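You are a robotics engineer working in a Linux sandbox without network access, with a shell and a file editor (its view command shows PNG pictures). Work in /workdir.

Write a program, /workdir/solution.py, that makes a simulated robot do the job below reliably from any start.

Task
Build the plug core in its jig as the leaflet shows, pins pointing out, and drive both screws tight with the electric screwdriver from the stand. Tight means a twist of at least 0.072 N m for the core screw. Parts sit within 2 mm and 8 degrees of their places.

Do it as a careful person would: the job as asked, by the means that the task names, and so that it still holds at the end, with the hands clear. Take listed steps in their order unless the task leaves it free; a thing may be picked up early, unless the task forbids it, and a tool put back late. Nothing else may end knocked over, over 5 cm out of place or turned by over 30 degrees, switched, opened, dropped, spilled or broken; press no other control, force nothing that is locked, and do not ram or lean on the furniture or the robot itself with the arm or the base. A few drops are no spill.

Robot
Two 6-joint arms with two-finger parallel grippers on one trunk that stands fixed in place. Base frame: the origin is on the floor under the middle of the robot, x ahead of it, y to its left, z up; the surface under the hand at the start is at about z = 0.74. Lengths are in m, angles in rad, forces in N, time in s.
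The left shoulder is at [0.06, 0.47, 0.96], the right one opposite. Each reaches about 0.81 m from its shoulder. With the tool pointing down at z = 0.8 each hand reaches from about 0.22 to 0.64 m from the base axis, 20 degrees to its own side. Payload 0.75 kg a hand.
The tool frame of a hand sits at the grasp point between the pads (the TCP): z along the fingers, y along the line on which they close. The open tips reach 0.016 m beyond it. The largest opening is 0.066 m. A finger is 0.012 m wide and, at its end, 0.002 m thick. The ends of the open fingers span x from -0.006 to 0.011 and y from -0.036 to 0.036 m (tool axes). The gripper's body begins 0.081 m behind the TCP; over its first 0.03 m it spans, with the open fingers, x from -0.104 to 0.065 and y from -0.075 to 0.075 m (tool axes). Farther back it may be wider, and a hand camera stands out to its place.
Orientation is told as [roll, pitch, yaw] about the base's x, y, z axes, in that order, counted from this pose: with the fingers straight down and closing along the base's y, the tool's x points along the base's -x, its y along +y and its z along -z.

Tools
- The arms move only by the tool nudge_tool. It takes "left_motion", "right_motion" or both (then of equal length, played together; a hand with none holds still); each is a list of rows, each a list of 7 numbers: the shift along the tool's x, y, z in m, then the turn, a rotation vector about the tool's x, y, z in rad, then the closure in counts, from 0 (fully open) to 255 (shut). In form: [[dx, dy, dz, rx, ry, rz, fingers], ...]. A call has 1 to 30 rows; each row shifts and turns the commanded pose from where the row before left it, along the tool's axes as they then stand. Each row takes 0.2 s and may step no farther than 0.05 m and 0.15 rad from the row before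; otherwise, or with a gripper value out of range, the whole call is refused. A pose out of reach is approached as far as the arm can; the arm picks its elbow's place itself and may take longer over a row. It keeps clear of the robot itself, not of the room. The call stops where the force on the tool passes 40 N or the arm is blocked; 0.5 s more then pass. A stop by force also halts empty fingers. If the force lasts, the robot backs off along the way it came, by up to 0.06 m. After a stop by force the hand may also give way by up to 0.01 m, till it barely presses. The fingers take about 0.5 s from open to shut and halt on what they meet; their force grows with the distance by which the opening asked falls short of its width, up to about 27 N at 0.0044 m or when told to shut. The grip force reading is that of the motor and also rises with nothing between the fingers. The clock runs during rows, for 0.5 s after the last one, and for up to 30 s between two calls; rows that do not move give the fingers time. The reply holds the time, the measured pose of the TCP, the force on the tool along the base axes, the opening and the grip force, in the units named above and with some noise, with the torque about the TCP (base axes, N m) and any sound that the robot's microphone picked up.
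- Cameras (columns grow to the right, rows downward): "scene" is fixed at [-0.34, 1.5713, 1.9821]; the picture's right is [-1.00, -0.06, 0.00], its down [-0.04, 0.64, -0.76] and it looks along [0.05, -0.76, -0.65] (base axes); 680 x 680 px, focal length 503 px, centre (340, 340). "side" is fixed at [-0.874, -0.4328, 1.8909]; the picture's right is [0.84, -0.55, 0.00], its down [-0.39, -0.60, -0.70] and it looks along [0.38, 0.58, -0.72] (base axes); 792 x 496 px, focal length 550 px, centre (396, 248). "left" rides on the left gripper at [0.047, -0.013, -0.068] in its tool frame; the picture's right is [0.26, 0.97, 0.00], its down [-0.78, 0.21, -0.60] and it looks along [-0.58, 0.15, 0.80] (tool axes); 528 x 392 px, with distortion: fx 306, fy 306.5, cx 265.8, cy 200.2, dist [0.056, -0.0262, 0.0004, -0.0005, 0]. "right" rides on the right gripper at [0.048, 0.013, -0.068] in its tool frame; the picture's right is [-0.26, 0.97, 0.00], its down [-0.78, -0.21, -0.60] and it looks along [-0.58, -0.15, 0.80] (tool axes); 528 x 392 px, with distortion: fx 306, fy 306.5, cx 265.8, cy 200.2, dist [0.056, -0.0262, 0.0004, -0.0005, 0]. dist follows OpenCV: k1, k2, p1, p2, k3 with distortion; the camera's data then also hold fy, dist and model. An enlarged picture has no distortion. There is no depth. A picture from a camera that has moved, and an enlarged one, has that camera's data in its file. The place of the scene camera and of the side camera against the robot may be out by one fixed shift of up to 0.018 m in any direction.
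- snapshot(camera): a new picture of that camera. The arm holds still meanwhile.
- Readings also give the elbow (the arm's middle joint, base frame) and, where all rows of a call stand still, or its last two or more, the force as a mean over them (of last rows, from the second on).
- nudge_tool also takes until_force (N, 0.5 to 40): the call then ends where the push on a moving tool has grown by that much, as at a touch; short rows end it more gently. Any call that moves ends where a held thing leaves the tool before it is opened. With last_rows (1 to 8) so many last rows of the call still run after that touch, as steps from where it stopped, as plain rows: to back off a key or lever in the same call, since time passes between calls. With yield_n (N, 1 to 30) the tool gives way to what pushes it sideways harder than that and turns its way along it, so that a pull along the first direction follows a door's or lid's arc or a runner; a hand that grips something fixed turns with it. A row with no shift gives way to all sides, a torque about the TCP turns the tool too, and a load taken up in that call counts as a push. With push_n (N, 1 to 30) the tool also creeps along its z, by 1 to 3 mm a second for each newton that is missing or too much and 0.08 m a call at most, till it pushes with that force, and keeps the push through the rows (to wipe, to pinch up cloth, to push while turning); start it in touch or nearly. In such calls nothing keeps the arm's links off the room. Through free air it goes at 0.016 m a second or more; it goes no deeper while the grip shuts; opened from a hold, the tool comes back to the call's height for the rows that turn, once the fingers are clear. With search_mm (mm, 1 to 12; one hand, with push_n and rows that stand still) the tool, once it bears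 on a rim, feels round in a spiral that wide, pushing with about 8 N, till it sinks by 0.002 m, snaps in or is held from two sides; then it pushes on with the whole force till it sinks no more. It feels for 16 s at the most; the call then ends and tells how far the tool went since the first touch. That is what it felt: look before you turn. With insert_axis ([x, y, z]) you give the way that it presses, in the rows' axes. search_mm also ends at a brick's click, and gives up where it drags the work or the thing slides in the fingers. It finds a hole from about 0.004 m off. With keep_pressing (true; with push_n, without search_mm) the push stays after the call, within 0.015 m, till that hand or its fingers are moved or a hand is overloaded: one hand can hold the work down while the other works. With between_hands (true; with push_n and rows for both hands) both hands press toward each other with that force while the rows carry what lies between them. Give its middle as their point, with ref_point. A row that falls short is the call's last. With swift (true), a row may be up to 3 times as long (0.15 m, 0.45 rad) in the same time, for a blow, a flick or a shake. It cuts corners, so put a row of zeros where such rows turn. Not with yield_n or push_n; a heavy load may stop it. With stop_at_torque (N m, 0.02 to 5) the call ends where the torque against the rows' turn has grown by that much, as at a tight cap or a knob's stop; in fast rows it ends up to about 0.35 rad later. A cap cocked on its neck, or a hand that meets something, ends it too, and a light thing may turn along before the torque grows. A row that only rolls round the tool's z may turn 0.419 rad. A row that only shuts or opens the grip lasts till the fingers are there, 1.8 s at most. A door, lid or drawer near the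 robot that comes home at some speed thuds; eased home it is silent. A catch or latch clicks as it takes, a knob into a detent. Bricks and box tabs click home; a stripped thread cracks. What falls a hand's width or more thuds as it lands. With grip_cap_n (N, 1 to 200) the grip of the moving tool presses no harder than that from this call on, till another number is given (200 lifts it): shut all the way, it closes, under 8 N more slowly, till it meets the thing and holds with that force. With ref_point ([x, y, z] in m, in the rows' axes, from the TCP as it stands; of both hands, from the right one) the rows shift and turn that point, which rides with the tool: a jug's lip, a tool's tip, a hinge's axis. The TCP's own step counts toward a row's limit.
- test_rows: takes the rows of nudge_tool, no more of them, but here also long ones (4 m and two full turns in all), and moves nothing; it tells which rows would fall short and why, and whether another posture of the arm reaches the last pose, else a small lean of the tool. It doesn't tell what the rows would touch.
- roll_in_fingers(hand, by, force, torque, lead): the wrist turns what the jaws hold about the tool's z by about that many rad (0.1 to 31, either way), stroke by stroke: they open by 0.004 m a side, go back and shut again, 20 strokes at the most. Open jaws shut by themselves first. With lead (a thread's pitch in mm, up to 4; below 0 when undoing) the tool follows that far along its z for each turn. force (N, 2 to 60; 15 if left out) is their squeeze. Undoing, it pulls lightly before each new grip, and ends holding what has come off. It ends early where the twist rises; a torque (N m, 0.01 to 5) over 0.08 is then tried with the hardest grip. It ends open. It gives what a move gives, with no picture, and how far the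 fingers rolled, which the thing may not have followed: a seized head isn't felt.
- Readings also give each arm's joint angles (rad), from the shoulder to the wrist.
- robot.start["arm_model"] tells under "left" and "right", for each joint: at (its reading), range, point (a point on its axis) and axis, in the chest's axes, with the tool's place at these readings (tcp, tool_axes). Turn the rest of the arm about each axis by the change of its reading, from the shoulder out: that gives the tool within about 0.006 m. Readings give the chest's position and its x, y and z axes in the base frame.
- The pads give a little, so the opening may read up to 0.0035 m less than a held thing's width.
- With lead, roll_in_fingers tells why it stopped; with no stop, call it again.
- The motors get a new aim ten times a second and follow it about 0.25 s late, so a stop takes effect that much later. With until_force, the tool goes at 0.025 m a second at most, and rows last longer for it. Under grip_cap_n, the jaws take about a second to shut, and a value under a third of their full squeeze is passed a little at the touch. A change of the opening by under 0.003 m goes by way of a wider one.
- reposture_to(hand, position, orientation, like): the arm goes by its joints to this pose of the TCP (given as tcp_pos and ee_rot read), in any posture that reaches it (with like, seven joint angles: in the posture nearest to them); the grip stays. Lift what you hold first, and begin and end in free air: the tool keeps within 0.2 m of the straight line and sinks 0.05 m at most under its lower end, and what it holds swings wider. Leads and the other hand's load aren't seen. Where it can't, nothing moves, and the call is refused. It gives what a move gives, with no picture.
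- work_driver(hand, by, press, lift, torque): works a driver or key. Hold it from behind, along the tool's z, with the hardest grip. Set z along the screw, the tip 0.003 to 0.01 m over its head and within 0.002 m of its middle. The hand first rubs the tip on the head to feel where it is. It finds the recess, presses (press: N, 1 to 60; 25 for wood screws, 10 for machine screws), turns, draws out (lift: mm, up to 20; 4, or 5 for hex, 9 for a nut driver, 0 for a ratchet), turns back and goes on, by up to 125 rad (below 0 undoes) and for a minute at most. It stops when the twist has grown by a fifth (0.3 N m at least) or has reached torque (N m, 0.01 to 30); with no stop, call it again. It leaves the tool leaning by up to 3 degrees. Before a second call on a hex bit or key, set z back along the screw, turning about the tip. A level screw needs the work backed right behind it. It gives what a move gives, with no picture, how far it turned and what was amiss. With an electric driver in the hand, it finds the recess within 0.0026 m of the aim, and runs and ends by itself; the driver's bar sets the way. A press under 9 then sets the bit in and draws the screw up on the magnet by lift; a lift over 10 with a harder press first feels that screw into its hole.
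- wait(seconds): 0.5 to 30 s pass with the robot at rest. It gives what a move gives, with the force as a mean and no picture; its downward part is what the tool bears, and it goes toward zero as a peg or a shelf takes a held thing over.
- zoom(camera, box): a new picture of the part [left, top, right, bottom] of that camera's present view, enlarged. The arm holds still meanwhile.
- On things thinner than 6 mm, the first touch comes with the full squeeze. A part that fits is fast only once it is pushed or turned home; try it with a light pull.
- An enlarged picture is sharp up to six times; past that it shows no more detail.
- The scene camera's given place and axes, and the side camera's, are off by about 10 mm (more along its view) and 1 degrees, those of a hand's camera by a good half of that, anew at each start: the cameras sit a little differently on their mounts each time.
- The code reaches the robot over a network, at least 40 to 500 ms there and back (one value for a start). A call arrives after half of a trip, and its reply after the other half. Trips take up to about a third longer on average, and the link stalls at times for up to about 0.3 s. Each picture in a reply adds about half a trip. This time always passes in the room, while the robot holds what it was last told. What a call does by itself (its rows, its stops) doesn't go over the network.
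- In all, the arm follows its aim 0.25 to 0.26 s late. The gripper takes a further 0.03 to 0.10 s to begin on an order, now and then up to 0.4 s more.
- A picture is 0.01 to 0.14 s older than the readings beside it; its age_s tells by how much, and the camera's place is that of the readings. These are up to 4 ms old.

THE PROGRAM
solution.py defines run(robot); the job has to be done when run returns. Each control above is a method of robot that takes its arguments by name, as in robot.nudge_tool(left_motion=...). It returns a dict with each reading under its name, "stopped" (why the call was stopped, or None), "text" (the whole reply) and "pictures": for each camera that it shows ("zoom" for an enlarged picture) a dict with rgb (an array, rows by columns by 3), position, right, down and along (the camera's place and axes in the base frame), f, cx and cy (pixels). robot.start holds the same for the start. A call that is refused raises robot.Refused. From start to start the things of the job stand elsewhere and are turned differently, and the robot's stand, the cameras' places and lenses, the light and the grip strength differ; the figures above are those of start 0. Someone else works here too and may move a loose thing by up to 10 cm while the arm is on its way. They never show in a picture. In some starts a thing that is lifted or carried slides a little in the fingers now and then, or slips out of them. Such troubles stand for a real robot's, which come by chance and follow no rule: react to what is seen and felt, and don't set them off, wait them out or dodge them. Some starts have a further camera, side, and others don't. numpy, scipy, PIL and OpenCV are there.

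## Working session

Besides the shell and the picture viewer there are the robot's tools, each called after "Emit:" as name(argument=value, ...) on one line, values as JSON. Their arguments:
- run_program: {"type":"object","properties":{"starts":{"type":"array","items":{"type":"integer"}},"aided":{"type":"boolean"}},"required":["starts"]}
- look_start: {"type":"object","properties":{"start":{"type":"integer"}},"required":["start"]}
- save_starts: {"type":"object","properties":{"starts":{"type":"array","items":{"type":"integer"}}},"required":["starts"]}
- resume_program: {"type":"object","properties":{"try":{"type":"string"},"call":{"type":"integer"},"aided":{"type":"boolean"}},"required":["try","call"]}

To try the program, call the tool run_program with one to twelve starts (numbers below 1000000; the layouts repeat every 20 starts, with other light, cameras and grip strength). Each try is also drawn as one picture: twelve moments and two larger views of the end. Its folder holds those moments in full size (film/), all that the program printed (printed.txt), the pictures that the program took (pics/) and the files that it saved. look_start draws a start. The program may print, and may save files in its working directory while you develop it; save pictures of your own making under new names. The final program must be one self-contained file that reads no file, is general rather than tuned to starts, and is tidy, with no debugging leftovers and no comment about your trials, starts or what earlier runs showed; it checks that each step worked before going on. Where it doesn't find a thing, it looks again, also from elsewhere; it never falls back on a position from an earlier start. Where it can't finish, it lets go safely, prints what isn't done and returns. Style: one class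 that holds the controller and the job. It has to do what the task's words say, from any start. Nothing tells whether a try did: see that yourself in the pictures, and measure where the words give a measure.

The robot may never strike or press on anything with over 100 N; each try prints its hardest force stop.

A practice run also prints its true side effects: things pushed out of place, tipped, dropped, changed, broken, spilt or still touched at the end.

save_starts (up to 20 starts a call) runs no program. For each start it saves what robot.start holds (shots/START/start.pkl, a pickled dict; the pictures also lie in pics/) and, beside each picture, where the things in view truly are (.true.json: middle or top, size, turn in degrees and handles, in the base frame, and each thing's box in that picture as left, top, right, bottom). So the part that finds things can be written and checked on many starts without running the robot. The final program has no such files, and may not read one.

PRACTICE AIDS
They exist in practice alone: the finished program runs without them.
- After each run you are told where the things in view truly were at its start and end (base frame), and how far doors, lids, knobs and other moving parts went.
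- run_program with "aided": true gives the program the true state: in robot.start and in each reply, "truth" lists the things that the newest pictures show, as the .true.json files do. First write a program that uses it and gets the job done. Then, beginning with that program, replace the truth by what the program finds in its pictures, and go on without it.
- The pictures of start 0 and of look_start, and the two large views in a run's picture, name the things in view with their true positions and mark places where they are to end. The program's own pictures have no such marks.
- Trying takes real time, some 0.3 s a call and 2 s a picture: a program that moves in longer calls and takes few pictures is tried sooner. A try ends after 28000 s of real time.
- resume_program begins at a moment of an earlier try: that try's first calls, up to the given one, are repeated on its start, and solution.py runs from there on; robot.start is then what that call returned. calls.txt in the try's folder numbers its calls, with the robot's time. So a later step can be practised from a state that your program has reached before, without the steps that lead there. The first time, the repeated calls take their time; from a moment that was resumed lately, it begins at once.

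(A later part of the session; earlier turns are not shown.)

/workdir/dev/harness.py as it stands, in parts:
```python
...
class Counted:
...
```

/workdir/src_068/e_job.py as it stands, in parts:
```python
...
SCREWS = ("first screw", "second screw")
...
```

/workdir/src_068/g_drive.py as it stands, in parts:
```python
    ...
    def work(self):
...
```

View /workdir/v/m.png

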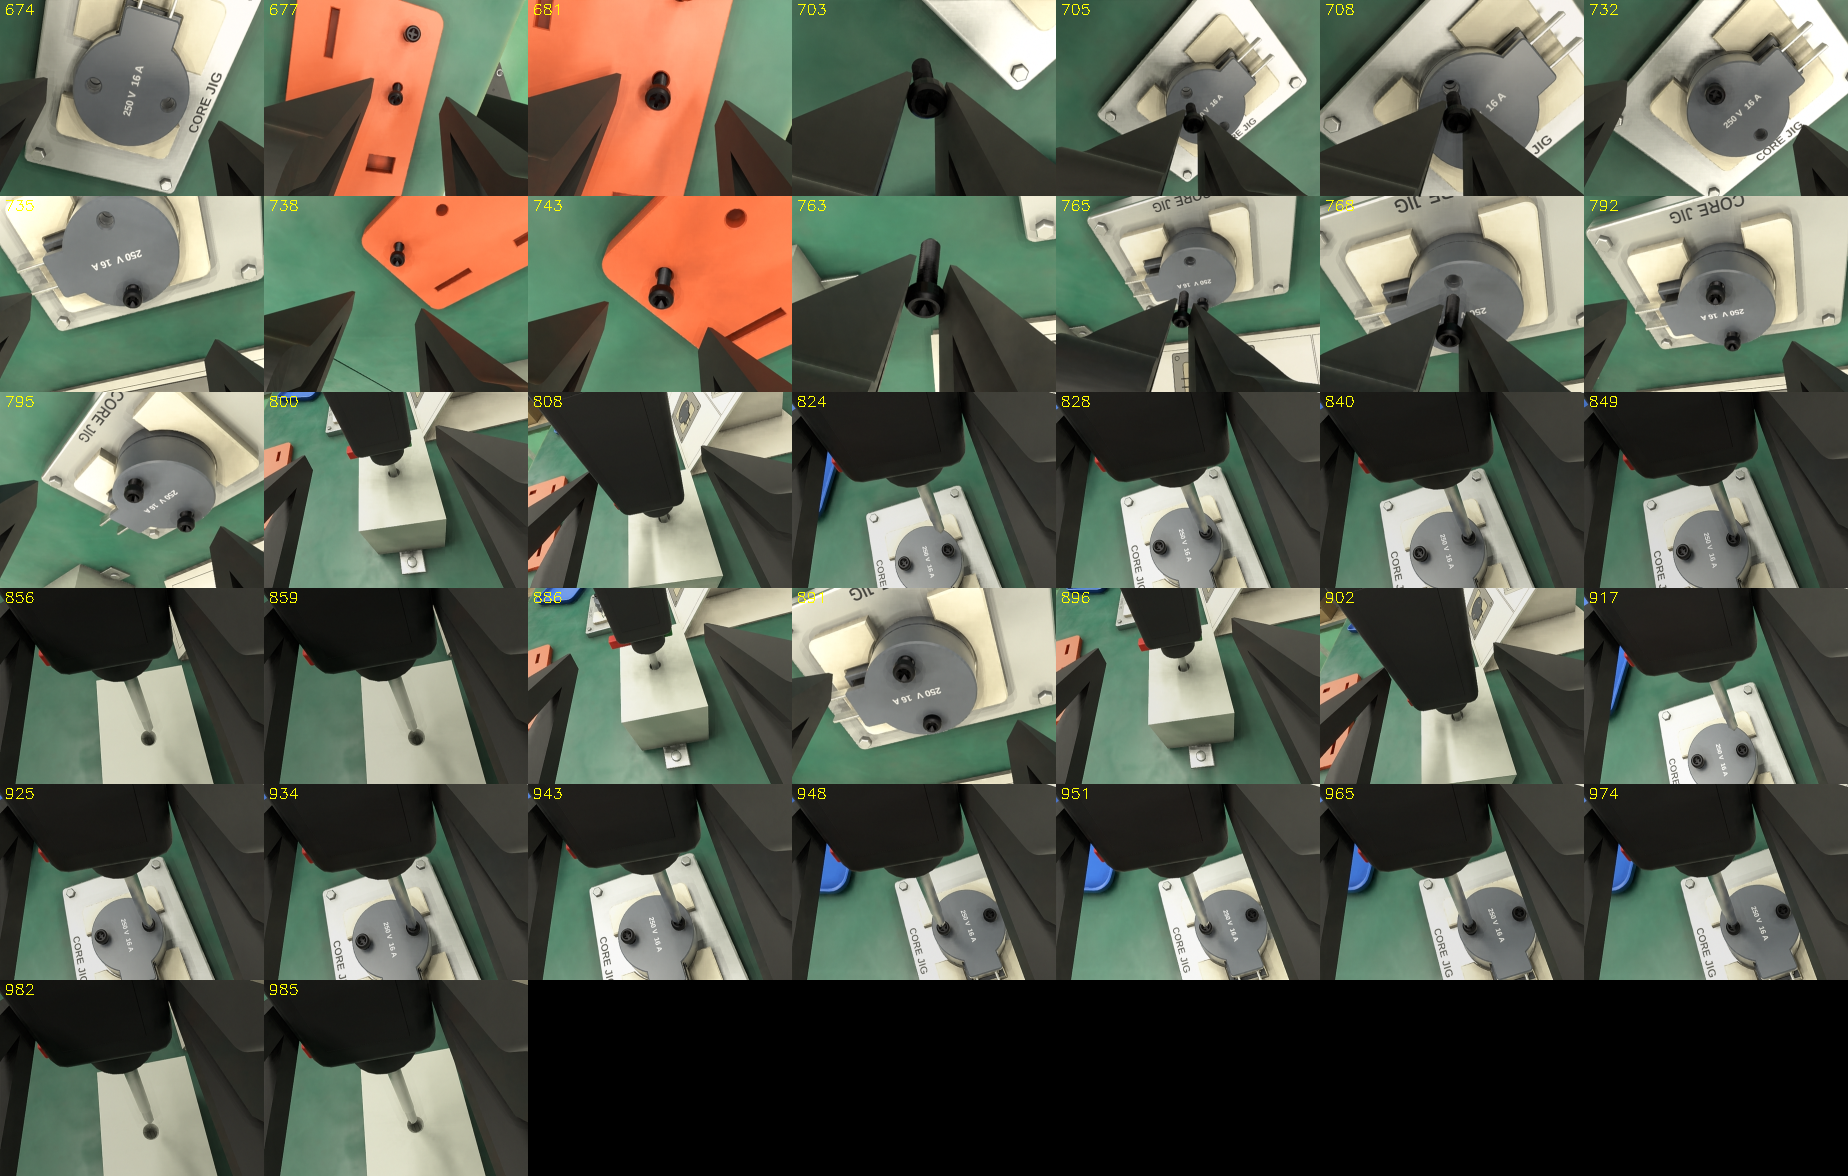

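```bash
cd /workdir; python - <<'E'
import cv2,glob,numpy as np
F={int(f.split('/')[-1].split('_')[0]):f for f in glob.glob('runs/068_start1021/pics/*_zoom.png')}
ns=[840,849,934,943,965,974]+[n for n in sorted(F) if n>1000]
print(ns); T=[]
for n in ns:
    im=cv2.imread(F[n])
    if n<1000: im=im[170:366,200:464]
    im=cv2.resize(im,(350,260),interpolation=cv2.INTER_CUBIC); im=(255*(im/255)**.7).astype('u1'); cv2.putText(im,str(n),(4,14),0,.5,(0,255,255)); T.append(im)
while len(T)%5: T.append(T[0]*0)
cv2.imwrite('v/m.png',np.vstack([np.hstack(T[i:i+5]) for i in range(0,len(T),5)]))
E
```

```text
[840, 849, 934, 943, 965, 974, 1004, 1009, 1015, 1023, 1039, 1047, 1069, 1078, 1083, 1086, 1107, 1113, 1114, 1115]
```

View /workdir/v/m.png

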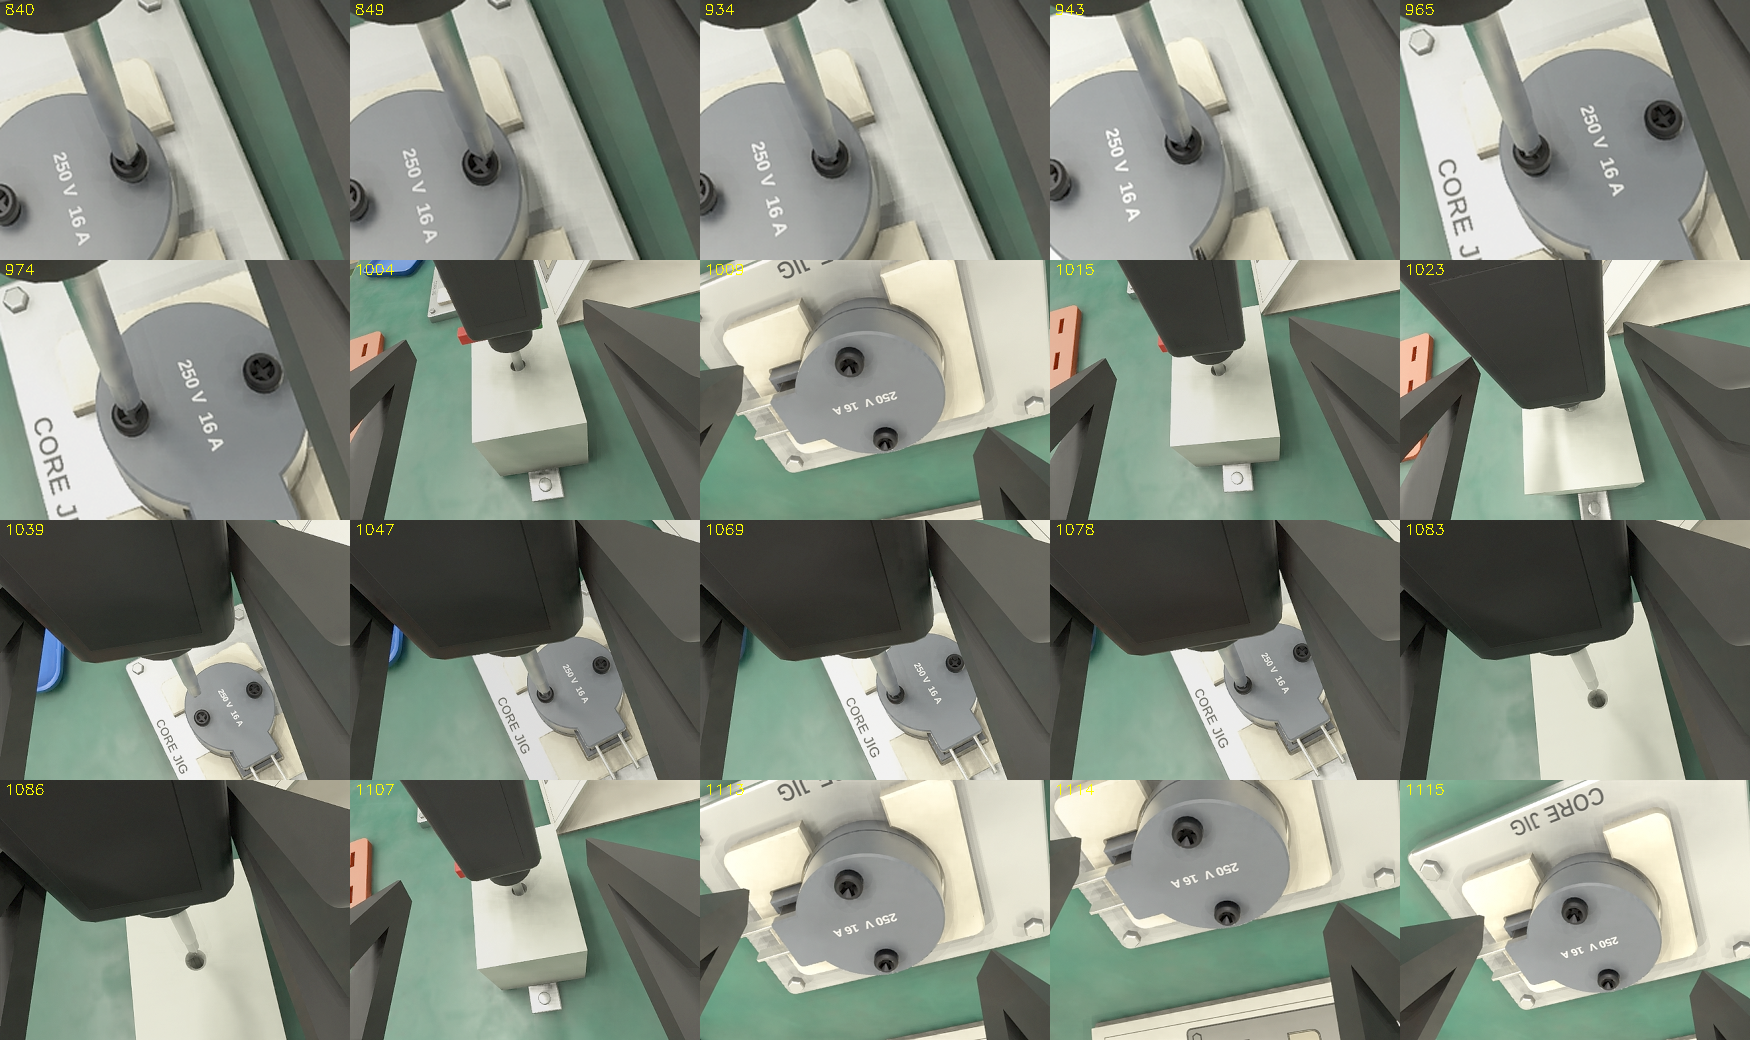

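```bash
cd /workdir; cat > dev/x.py <<'E'
class Doubter(Dev):
    doubted=False; limit=1000
    def is_seen_seated(s,name):
        r=super().is_seen_seated(name)
        if name=='cover' and not s.doubted: s.doubted=True; log('FORCED DOUBT',r); return False
        return r
    def fit(s,name):
        if name in SCREWS: raise RuntimeError('cover done %s'%sorted(s.done))
        return super().fit(name)
def run(robot):
    Doubter(Counted(robot)).work()
E
./mk x
```

```text
(no output)
```

Emit:
run_program(starts=[343,346,352,360], aided=true)

```text
start 343: the program ran to its end; ended at 957 s after 670 calls; force stops 0; side effects: none; picture: runs/069_start343/film.png
truly, at the start (base frame, m): core shell middle [0.394, 0.273, 0.75], turned -95.0 degrees; core cover middle [0.379, 0.154, 0.752], turned -170.0 degrees; thermal cutout middle [0.465, 0.01, 0.748], turned 13.0 degrees; prong carrier middle [0.304, -0.173, 0.752], turned -83.0 degrees; electric cross screwdriver middle [0.439, -0.18, 0.899], turned -90.0 degrees; shell tray middle [0.39, 0.226, 0.747], turned -95.0 degrees; core parts holder middle [0.328, -0.183, 0.745], turned -83.0 degrees; core leaflet middle [0.635, -0.005, 0.873], turned -89.0 degrees
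truly, at the end (base frame, m): core shell middle [0.37, 0.035, 0.758], turned -90.0 degrees; core cover middle [0.37, 0.035, 0.768], turned -90.0 degrees; thermal cutout middle [0.37, 0.053, 0.764], turned 89.0 degrees; prong carrier middle [0.369, 0.004, 0.764], turned -91.0 degrees; core parts holder middle [0.328, -0.185, 0.745], turned -84.0 degrees; shell tray middle [0.39, 0.226, 0.747], turned -95.0 degrees; electric cross screwdriver middle [0.439, -0.18, 0.899], turned -90.0 degrees; core leaflet middle [0.635, -0.005, 0.873], turned -89.0 degrees; rocker switch middle [0.275, 0.565, 0.765], turned -90.0 degrees; cord inlet middle [0.275, 0.507, 0.755], turned -90.0 degrees; safety shutter middle [0.34, 0.507, 0.75], turned -90.0 degrees; safety shutter middle [0.34, 0.565, 0.75], turned -90.0 degrees; surge module middle [0.275, 0.623, 0.754], turned -90.0 degrees; strip parts tray middle [0.345, 0.565, 0.747], turned -90.0 degrees; safety shutter middle [0.34, 0.623, 0.75], turned -90.0 degrees; socket face middle [0.409, 0.507, 0.75], turned -90.0 degrees
truly, parts that move: way bar (green end pushed in: it drives in; red: o slides from -5 (shut) to 5 (open) mm: 5 at the start, 5 to 5 on the way, 5 at the end; electric cross screwdriver shaft turns from 0 (shut) to 360 (open) degrees: 0 at the start, 0 to 0 on the way, 0 at the end
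Mishap: the cover is not where it was
meError: cover done ['carrier', 'cover', 'cutout', 'divider', 'first fork', 'second fork', 'shell']

start 346: the program ran to its end; ended at 873 s after 594 calls; force stops 0; side effects: none; picture: runs/069_start346/film.png
truly, at the start (base frame, m): core shell middle [0.361, 0.267, 0.75], turned -80.0 degrees; core cover middle [0.377, 0.174, 0.752], turned -80.0 degrees; prong carrier middle [0.29, -0.184, 0.752], turned -112.0 degrees; electric cross screwdriver middle [0.489, -0.23, 0.899], turned -90.0 degrees; way bar (green end pushed in: it drives in; red: o middle [0.484, -0.23, 0.848], slid to 0.005 (shut -0.005, open 0.005); electric cross screwdriver shaft middle [0.49, -0.23, 0.795], turned to 0.0 degrees (shut 0.0, open 360.0); shell tray middle [0.369, 0.221, 0.747], turned -80.0 degrees; core parts holder middle [0.306, -0.205, 0.745], turned -112.0 degrees; core leaflet middle [0.642, -0.03, 0.873], turned -85.0 degrees
truly, at the end (base frame, m): core shell middle [0.42, -0.015, 0.758], turned -91.0 degrees; core cover middle [0.42, -0.013, 0.768], turned -91.0 degrees; prong carrier middle [0.42, -0.046, 0.764], turned -91.0 degrees; core leaflet middle [0.642, -0.03, 0.873], turned -85.0 degrees; core parts holder middle [0.303, -0.21, 0.745], turned -113.0 degrees; electric cross screwdriver middle [0.489, -0.23, 0.899], turned -90.0 degrees; shell tray middle [0.369, 0.221, 0.747], turned -80.0 degrees; rocker switch middle [0.325, 0.515, 0.765], turned -90.0 degrees; surge module middle [0.325, 0.573, 0.754], turned -90.0 degrees; cord inlet middle [0.325, 0.458, 0.755], turned -90.0 degrees; safety shutter middle [0.39, 0.515, 0.75], turned -90.0 degrees; safety shutter middle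 [0.39, 0.573, 0.75], turned -90.0 degrees; strip parts tray middle [0.395, 0.515, 0.747], turned -90.0 degrees; safety shutter middle [0.39, 0.457, 0.75], turned -90.0 degrees; socket face middle [0.459, 0.515, 0.75], turned -90.0 degrees; socket face middle [0.459, 0.573, 0.75], turned -90.0 degrees
truly, parts that move: way bar (green end pushed in: it drives in; red: o slides from -5 (shut) to 5 (open) mm: 5 at the start, 5 to 5 on the way, 5 at the end; electric cross screwdriver shaft turns from 0 (shut) to 360 (open) degrees: 0 at the start, 0 to 0 on the way, 0 at the end
meError: cover done ['carrier', 'cover', 'cutout', 'divider', 'first fork', 'second fork', 'shell']

start 352: the program ran to its end; ended at 1225 s after 733 calls; force stops 0; side effects: none; picture: runs/069_start352/film.png
truly, at the start (base frame, m): core shell middle [0.512, 0.307, 0.75], turned 165.0 degrees; core cover middle [0.464, 0.225, 0.752], turned -104.0 degrees; contact fork middle [0.399, 0.005, 0.752], turned -64.0 degrees; contact fork middle [0.422, -0.042, 0.752], turned -64.0 degrees; divider middle [0.445, -0.091, 0.752], turned -64.0 degrees; thermal cutout middle [0.383, -0.185, 0.748], turned 151.0 degrees; prong carrier middle [0.376, -0.05, 0.752], turned -64.0 degrees; core screw middle [0.396, -0.09, 0.755], turned -64.0 degrees; core screw middle [0.41, -0.119, 0.755], turned -64.0 degrees; core parts holder middle [0.402, -0.052, 0.745], turned -64.0 degrees; shell tray middle [0.515, 0.286, 0.747], turned -119.0 degrees; electric cross screwdriver middle [0.589, -0.18, 0.899], turned -90.0 degrees; way bar (green end pushed in: it drives in; red: o middle [0.584, -0.18, 0.848], slid to 0.005 (shut -0.005, open 0.005); electric cross screwdriver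 shaft middle [0.59, -0.18, 0.795], turned to 0.0 degrees (shut 0.0, open 360.0)
truly, at the end (base frame, m): core shell middle [0.52, 0.034, 0.758], turned -90.0 degrees; core cover middle [0.52, 0.035, 0.768], turned -90.0 degrees; contact fork middle [0.527, 0.033, 0.764], turned -91.0 degrees; contact fork middle [0.513, 0.033, 0.764], turned -89.0 degrees; divider middle [0.52, 0.034, 0.764], turned -90.0 degrees; prong carrier middle [0.52, 0.004, 0.764], turned -90.0 degrees; core screw middle [0.396, -0.083, 0.754], turned -72.0 degrees; core parts holder middle [0.401, -0.047, 0.745], turned -64.0 degrees; shell tray middle [0.515, 0.286, 0.747], turned -119.0 degrees; way bar (green end pushed in: it drives in; red: o middle [0.584, -0.18, 0.848], slid to 0.005 (shut -0.005, open 0.005); electric cross screwdriver middle [0.589, -0.18, 0.899], turned -90.0 degrees; core leaflet middle [0.795, 0.006, 0.873], turned -78.0 degrees
truly, parts that move: way bar (green end pushed in: it drives in; red: o slides from -5 (shut) to 5 (open) mm: 5 at the start, 5 to 5 on the way, 5 at the end; electric cross screwdriver shaft turns from 0 (shut) to 360 (open) degrees: 0 at the start, 0 to 0 on the way, 0 at the end
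meError: cover done ['carrier', 'cover', 'cutout', 'divider', 'first fork', 'second fork', 'shell']

start 360: the program ran to its end; ended at 740 s after 558 calls; force stops 0; side effects: none; picture: runs/069_start360/film.png
truly, at the start (base frame, m): core shell middle [0.313, 0.408, 0.75], turned -3.0 degrees; core cover middle [0.378, 0.303, 0.752], turned 104.0 degrees; contact fork middle [0.328, 0.112, 0.752], turned -96.0 degrees; contact fork middle [0.323, 0.061, 0.752], turned -96.0 degrees; divider middle [0.318, 0.007, 0.752], turned -96.0 degrees; thermal cutout middle [0.321, 0.194, 0.748], turned -8.0 degrees; prong carrier middle [0.281, 0.078, 0.752], turned -96.0 degrees; electric cross screwdriver middle [0.489, -0.08, 0.899], turned -90.0 degrees; way bar (green end pushed in: it drives in; red: o middle [0.484, -0.08, 0.848], slid to 0.005 (shut -0.005, open 0.005); shell tray middle [0.345, 0.354, 0.747], turned -74.0 degrees; core parts holder middle [0.301, 0.063, 0.745], turned -96.0 degrees; electric cross screwdriver shaft middle [0.49, -0.08, 0.795], turned to 0.0 degrees (shut 0.0, open 360.0); cord inlet middle [0.325, 0.608, 0.755], turned -90.0 degrees; safety shutter middle [0.39, 0.607, 0.75], turned -90.0 degrees; core leaflet middle [0.666, 0.237, 0.873], turned -107.0 degrees; socket face middle [0.459, 0.607, 0.75], turned -90.0 degrees
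truly, at the end (base frame, m): core shell middle [0.42, 0.135, 0.758], turned -90.0 degrees; core cover middle [0.42, 0.137, 0.768], turned -91.0 degrees; thermal cutout middle [0.42, 0.154, 0.764], turned -90.0 degrees; prong carrier middle [0.42, 0.105, 0.764], turned -91.0 degrees; core parts holder middle [0.3, 0.069, 0.745], turned -94.0 degrees; shell tray middle [0.345, 0.354, 0.747], turned -74.0 degrees; electric cross screwdriver middle [0.489, -0.08, 0.899], turned -90.0 degrees; core leaflet middle [0.666, 0.237, 0.873], turned -107.0 degrees; gasket middle [0.448, -0.692, 0.747], turned -90.0 degrees; housing tray middle [0.49, -0.65, 0.747], turned -90.0 degrees; plug shroud middle [0.531, -0.693, 0.77], turned -90.0 degrees
truly, parts that move: way bar (green end pushed in: it drives in; red: o slides from -5 (shut) to 5 (open) mm: 5 at the start, 5 to 5 on the way, 5 at the end; electric cross screwdriver shaft turns from 0 (shut) to 360 (open) degrees: 0 at the start, 0 to 0 on the way, 0 at the end
meError: cover done ['carrier', 'cover', 'cutout', 'divider', 'first fork', 'second fork', 'shell']
```

```bash
cd /workdir; ./mk; cmp solution.py solution_068.py; for d in runs/069_*; do echo $d; awk '/FORCED/{f=1} f' $d/log.txt | grep "FORCED\|PLAN\|pinch\|MISHAP\|PUT\|SITS" | cut -c1-60 | tr '\n' ';'; echo; done
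```

```text
runs/069_start343
[541] FORCED DOUBT True;[548] PLAN cover left lean 0 (np.int64(50), 0) at (370.8 32.;[576]   pinch cover 50 49.0;[580] PUT DOWN cover;[606]  SITS shell True;[607]  SITS first fork True;[608]  SITS second fork True;[609]  SITS divider True;[610]  SITS cutout True;[611]  SITS carrier True;[614] PLAN cover left lean 0 (np.int64(50), 0) at (249.3 3.3;[633]   pinch cover 50 48.9;[665]  SITS cover False;[670]  SITS cover True;
runs/069_start346
[446] FORCED DOUBT True;[461] PLAN cover right lean 20 (np.int64(50), 0) at (417.7 -;[479]   pinch cover 50 48.7;[483] PUT DOWN cover;[507]  SITS shell True;[508]  SITS first fork True;[509]  SITS second fork True;[510]  SITS divider True;[511]  SITS cutout True;[512]  SITS carrier True;[515] PLAN cover right lean 12 (np.int64(50), 0) at (290.1 -;[537]   pinch cover 50 48.8;[594]  SITS cover True;
runs/069_start352
[625] FORCED DOUBT True;[629] PLAN cover left lean 24 (np.int64(50), 0) at (525.5 43;[644]   pinch cover 50 48.8;[648] PUT DOWN cover;[672]  SITS shell True;[673]  SITS first fork True;[674]  SITS second fork True;[675]  SITS divider True;[676]  SITS cutout True;[677]  SITS carrier True;[680] PLAN cover left lean 24 (np.int64(50), 0) at (369.9 10;[699]   pinch cover 50 49.1;[733]  SITS cover True;
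runs/069_start360
[444] FORCED DOUBT True;[447] PLAN cover left lean -1 (np.int64(50), 0) at (422.5 13;[467]   pinch cover 50 49.0;[471] PUT DOWN cover;[494]  SITS shell True;[495]  SITS first fork True;[496]  SITS second fork True;[497]  SITS divider True;[498]  SITS cutout True;[499]  SITS carrier True;[502] PLAN cover left lean 0 (np.int64(50), 0) at (499.9 260;[524]   pinch cover 50 49.3;[558]  SITS cover True;
```

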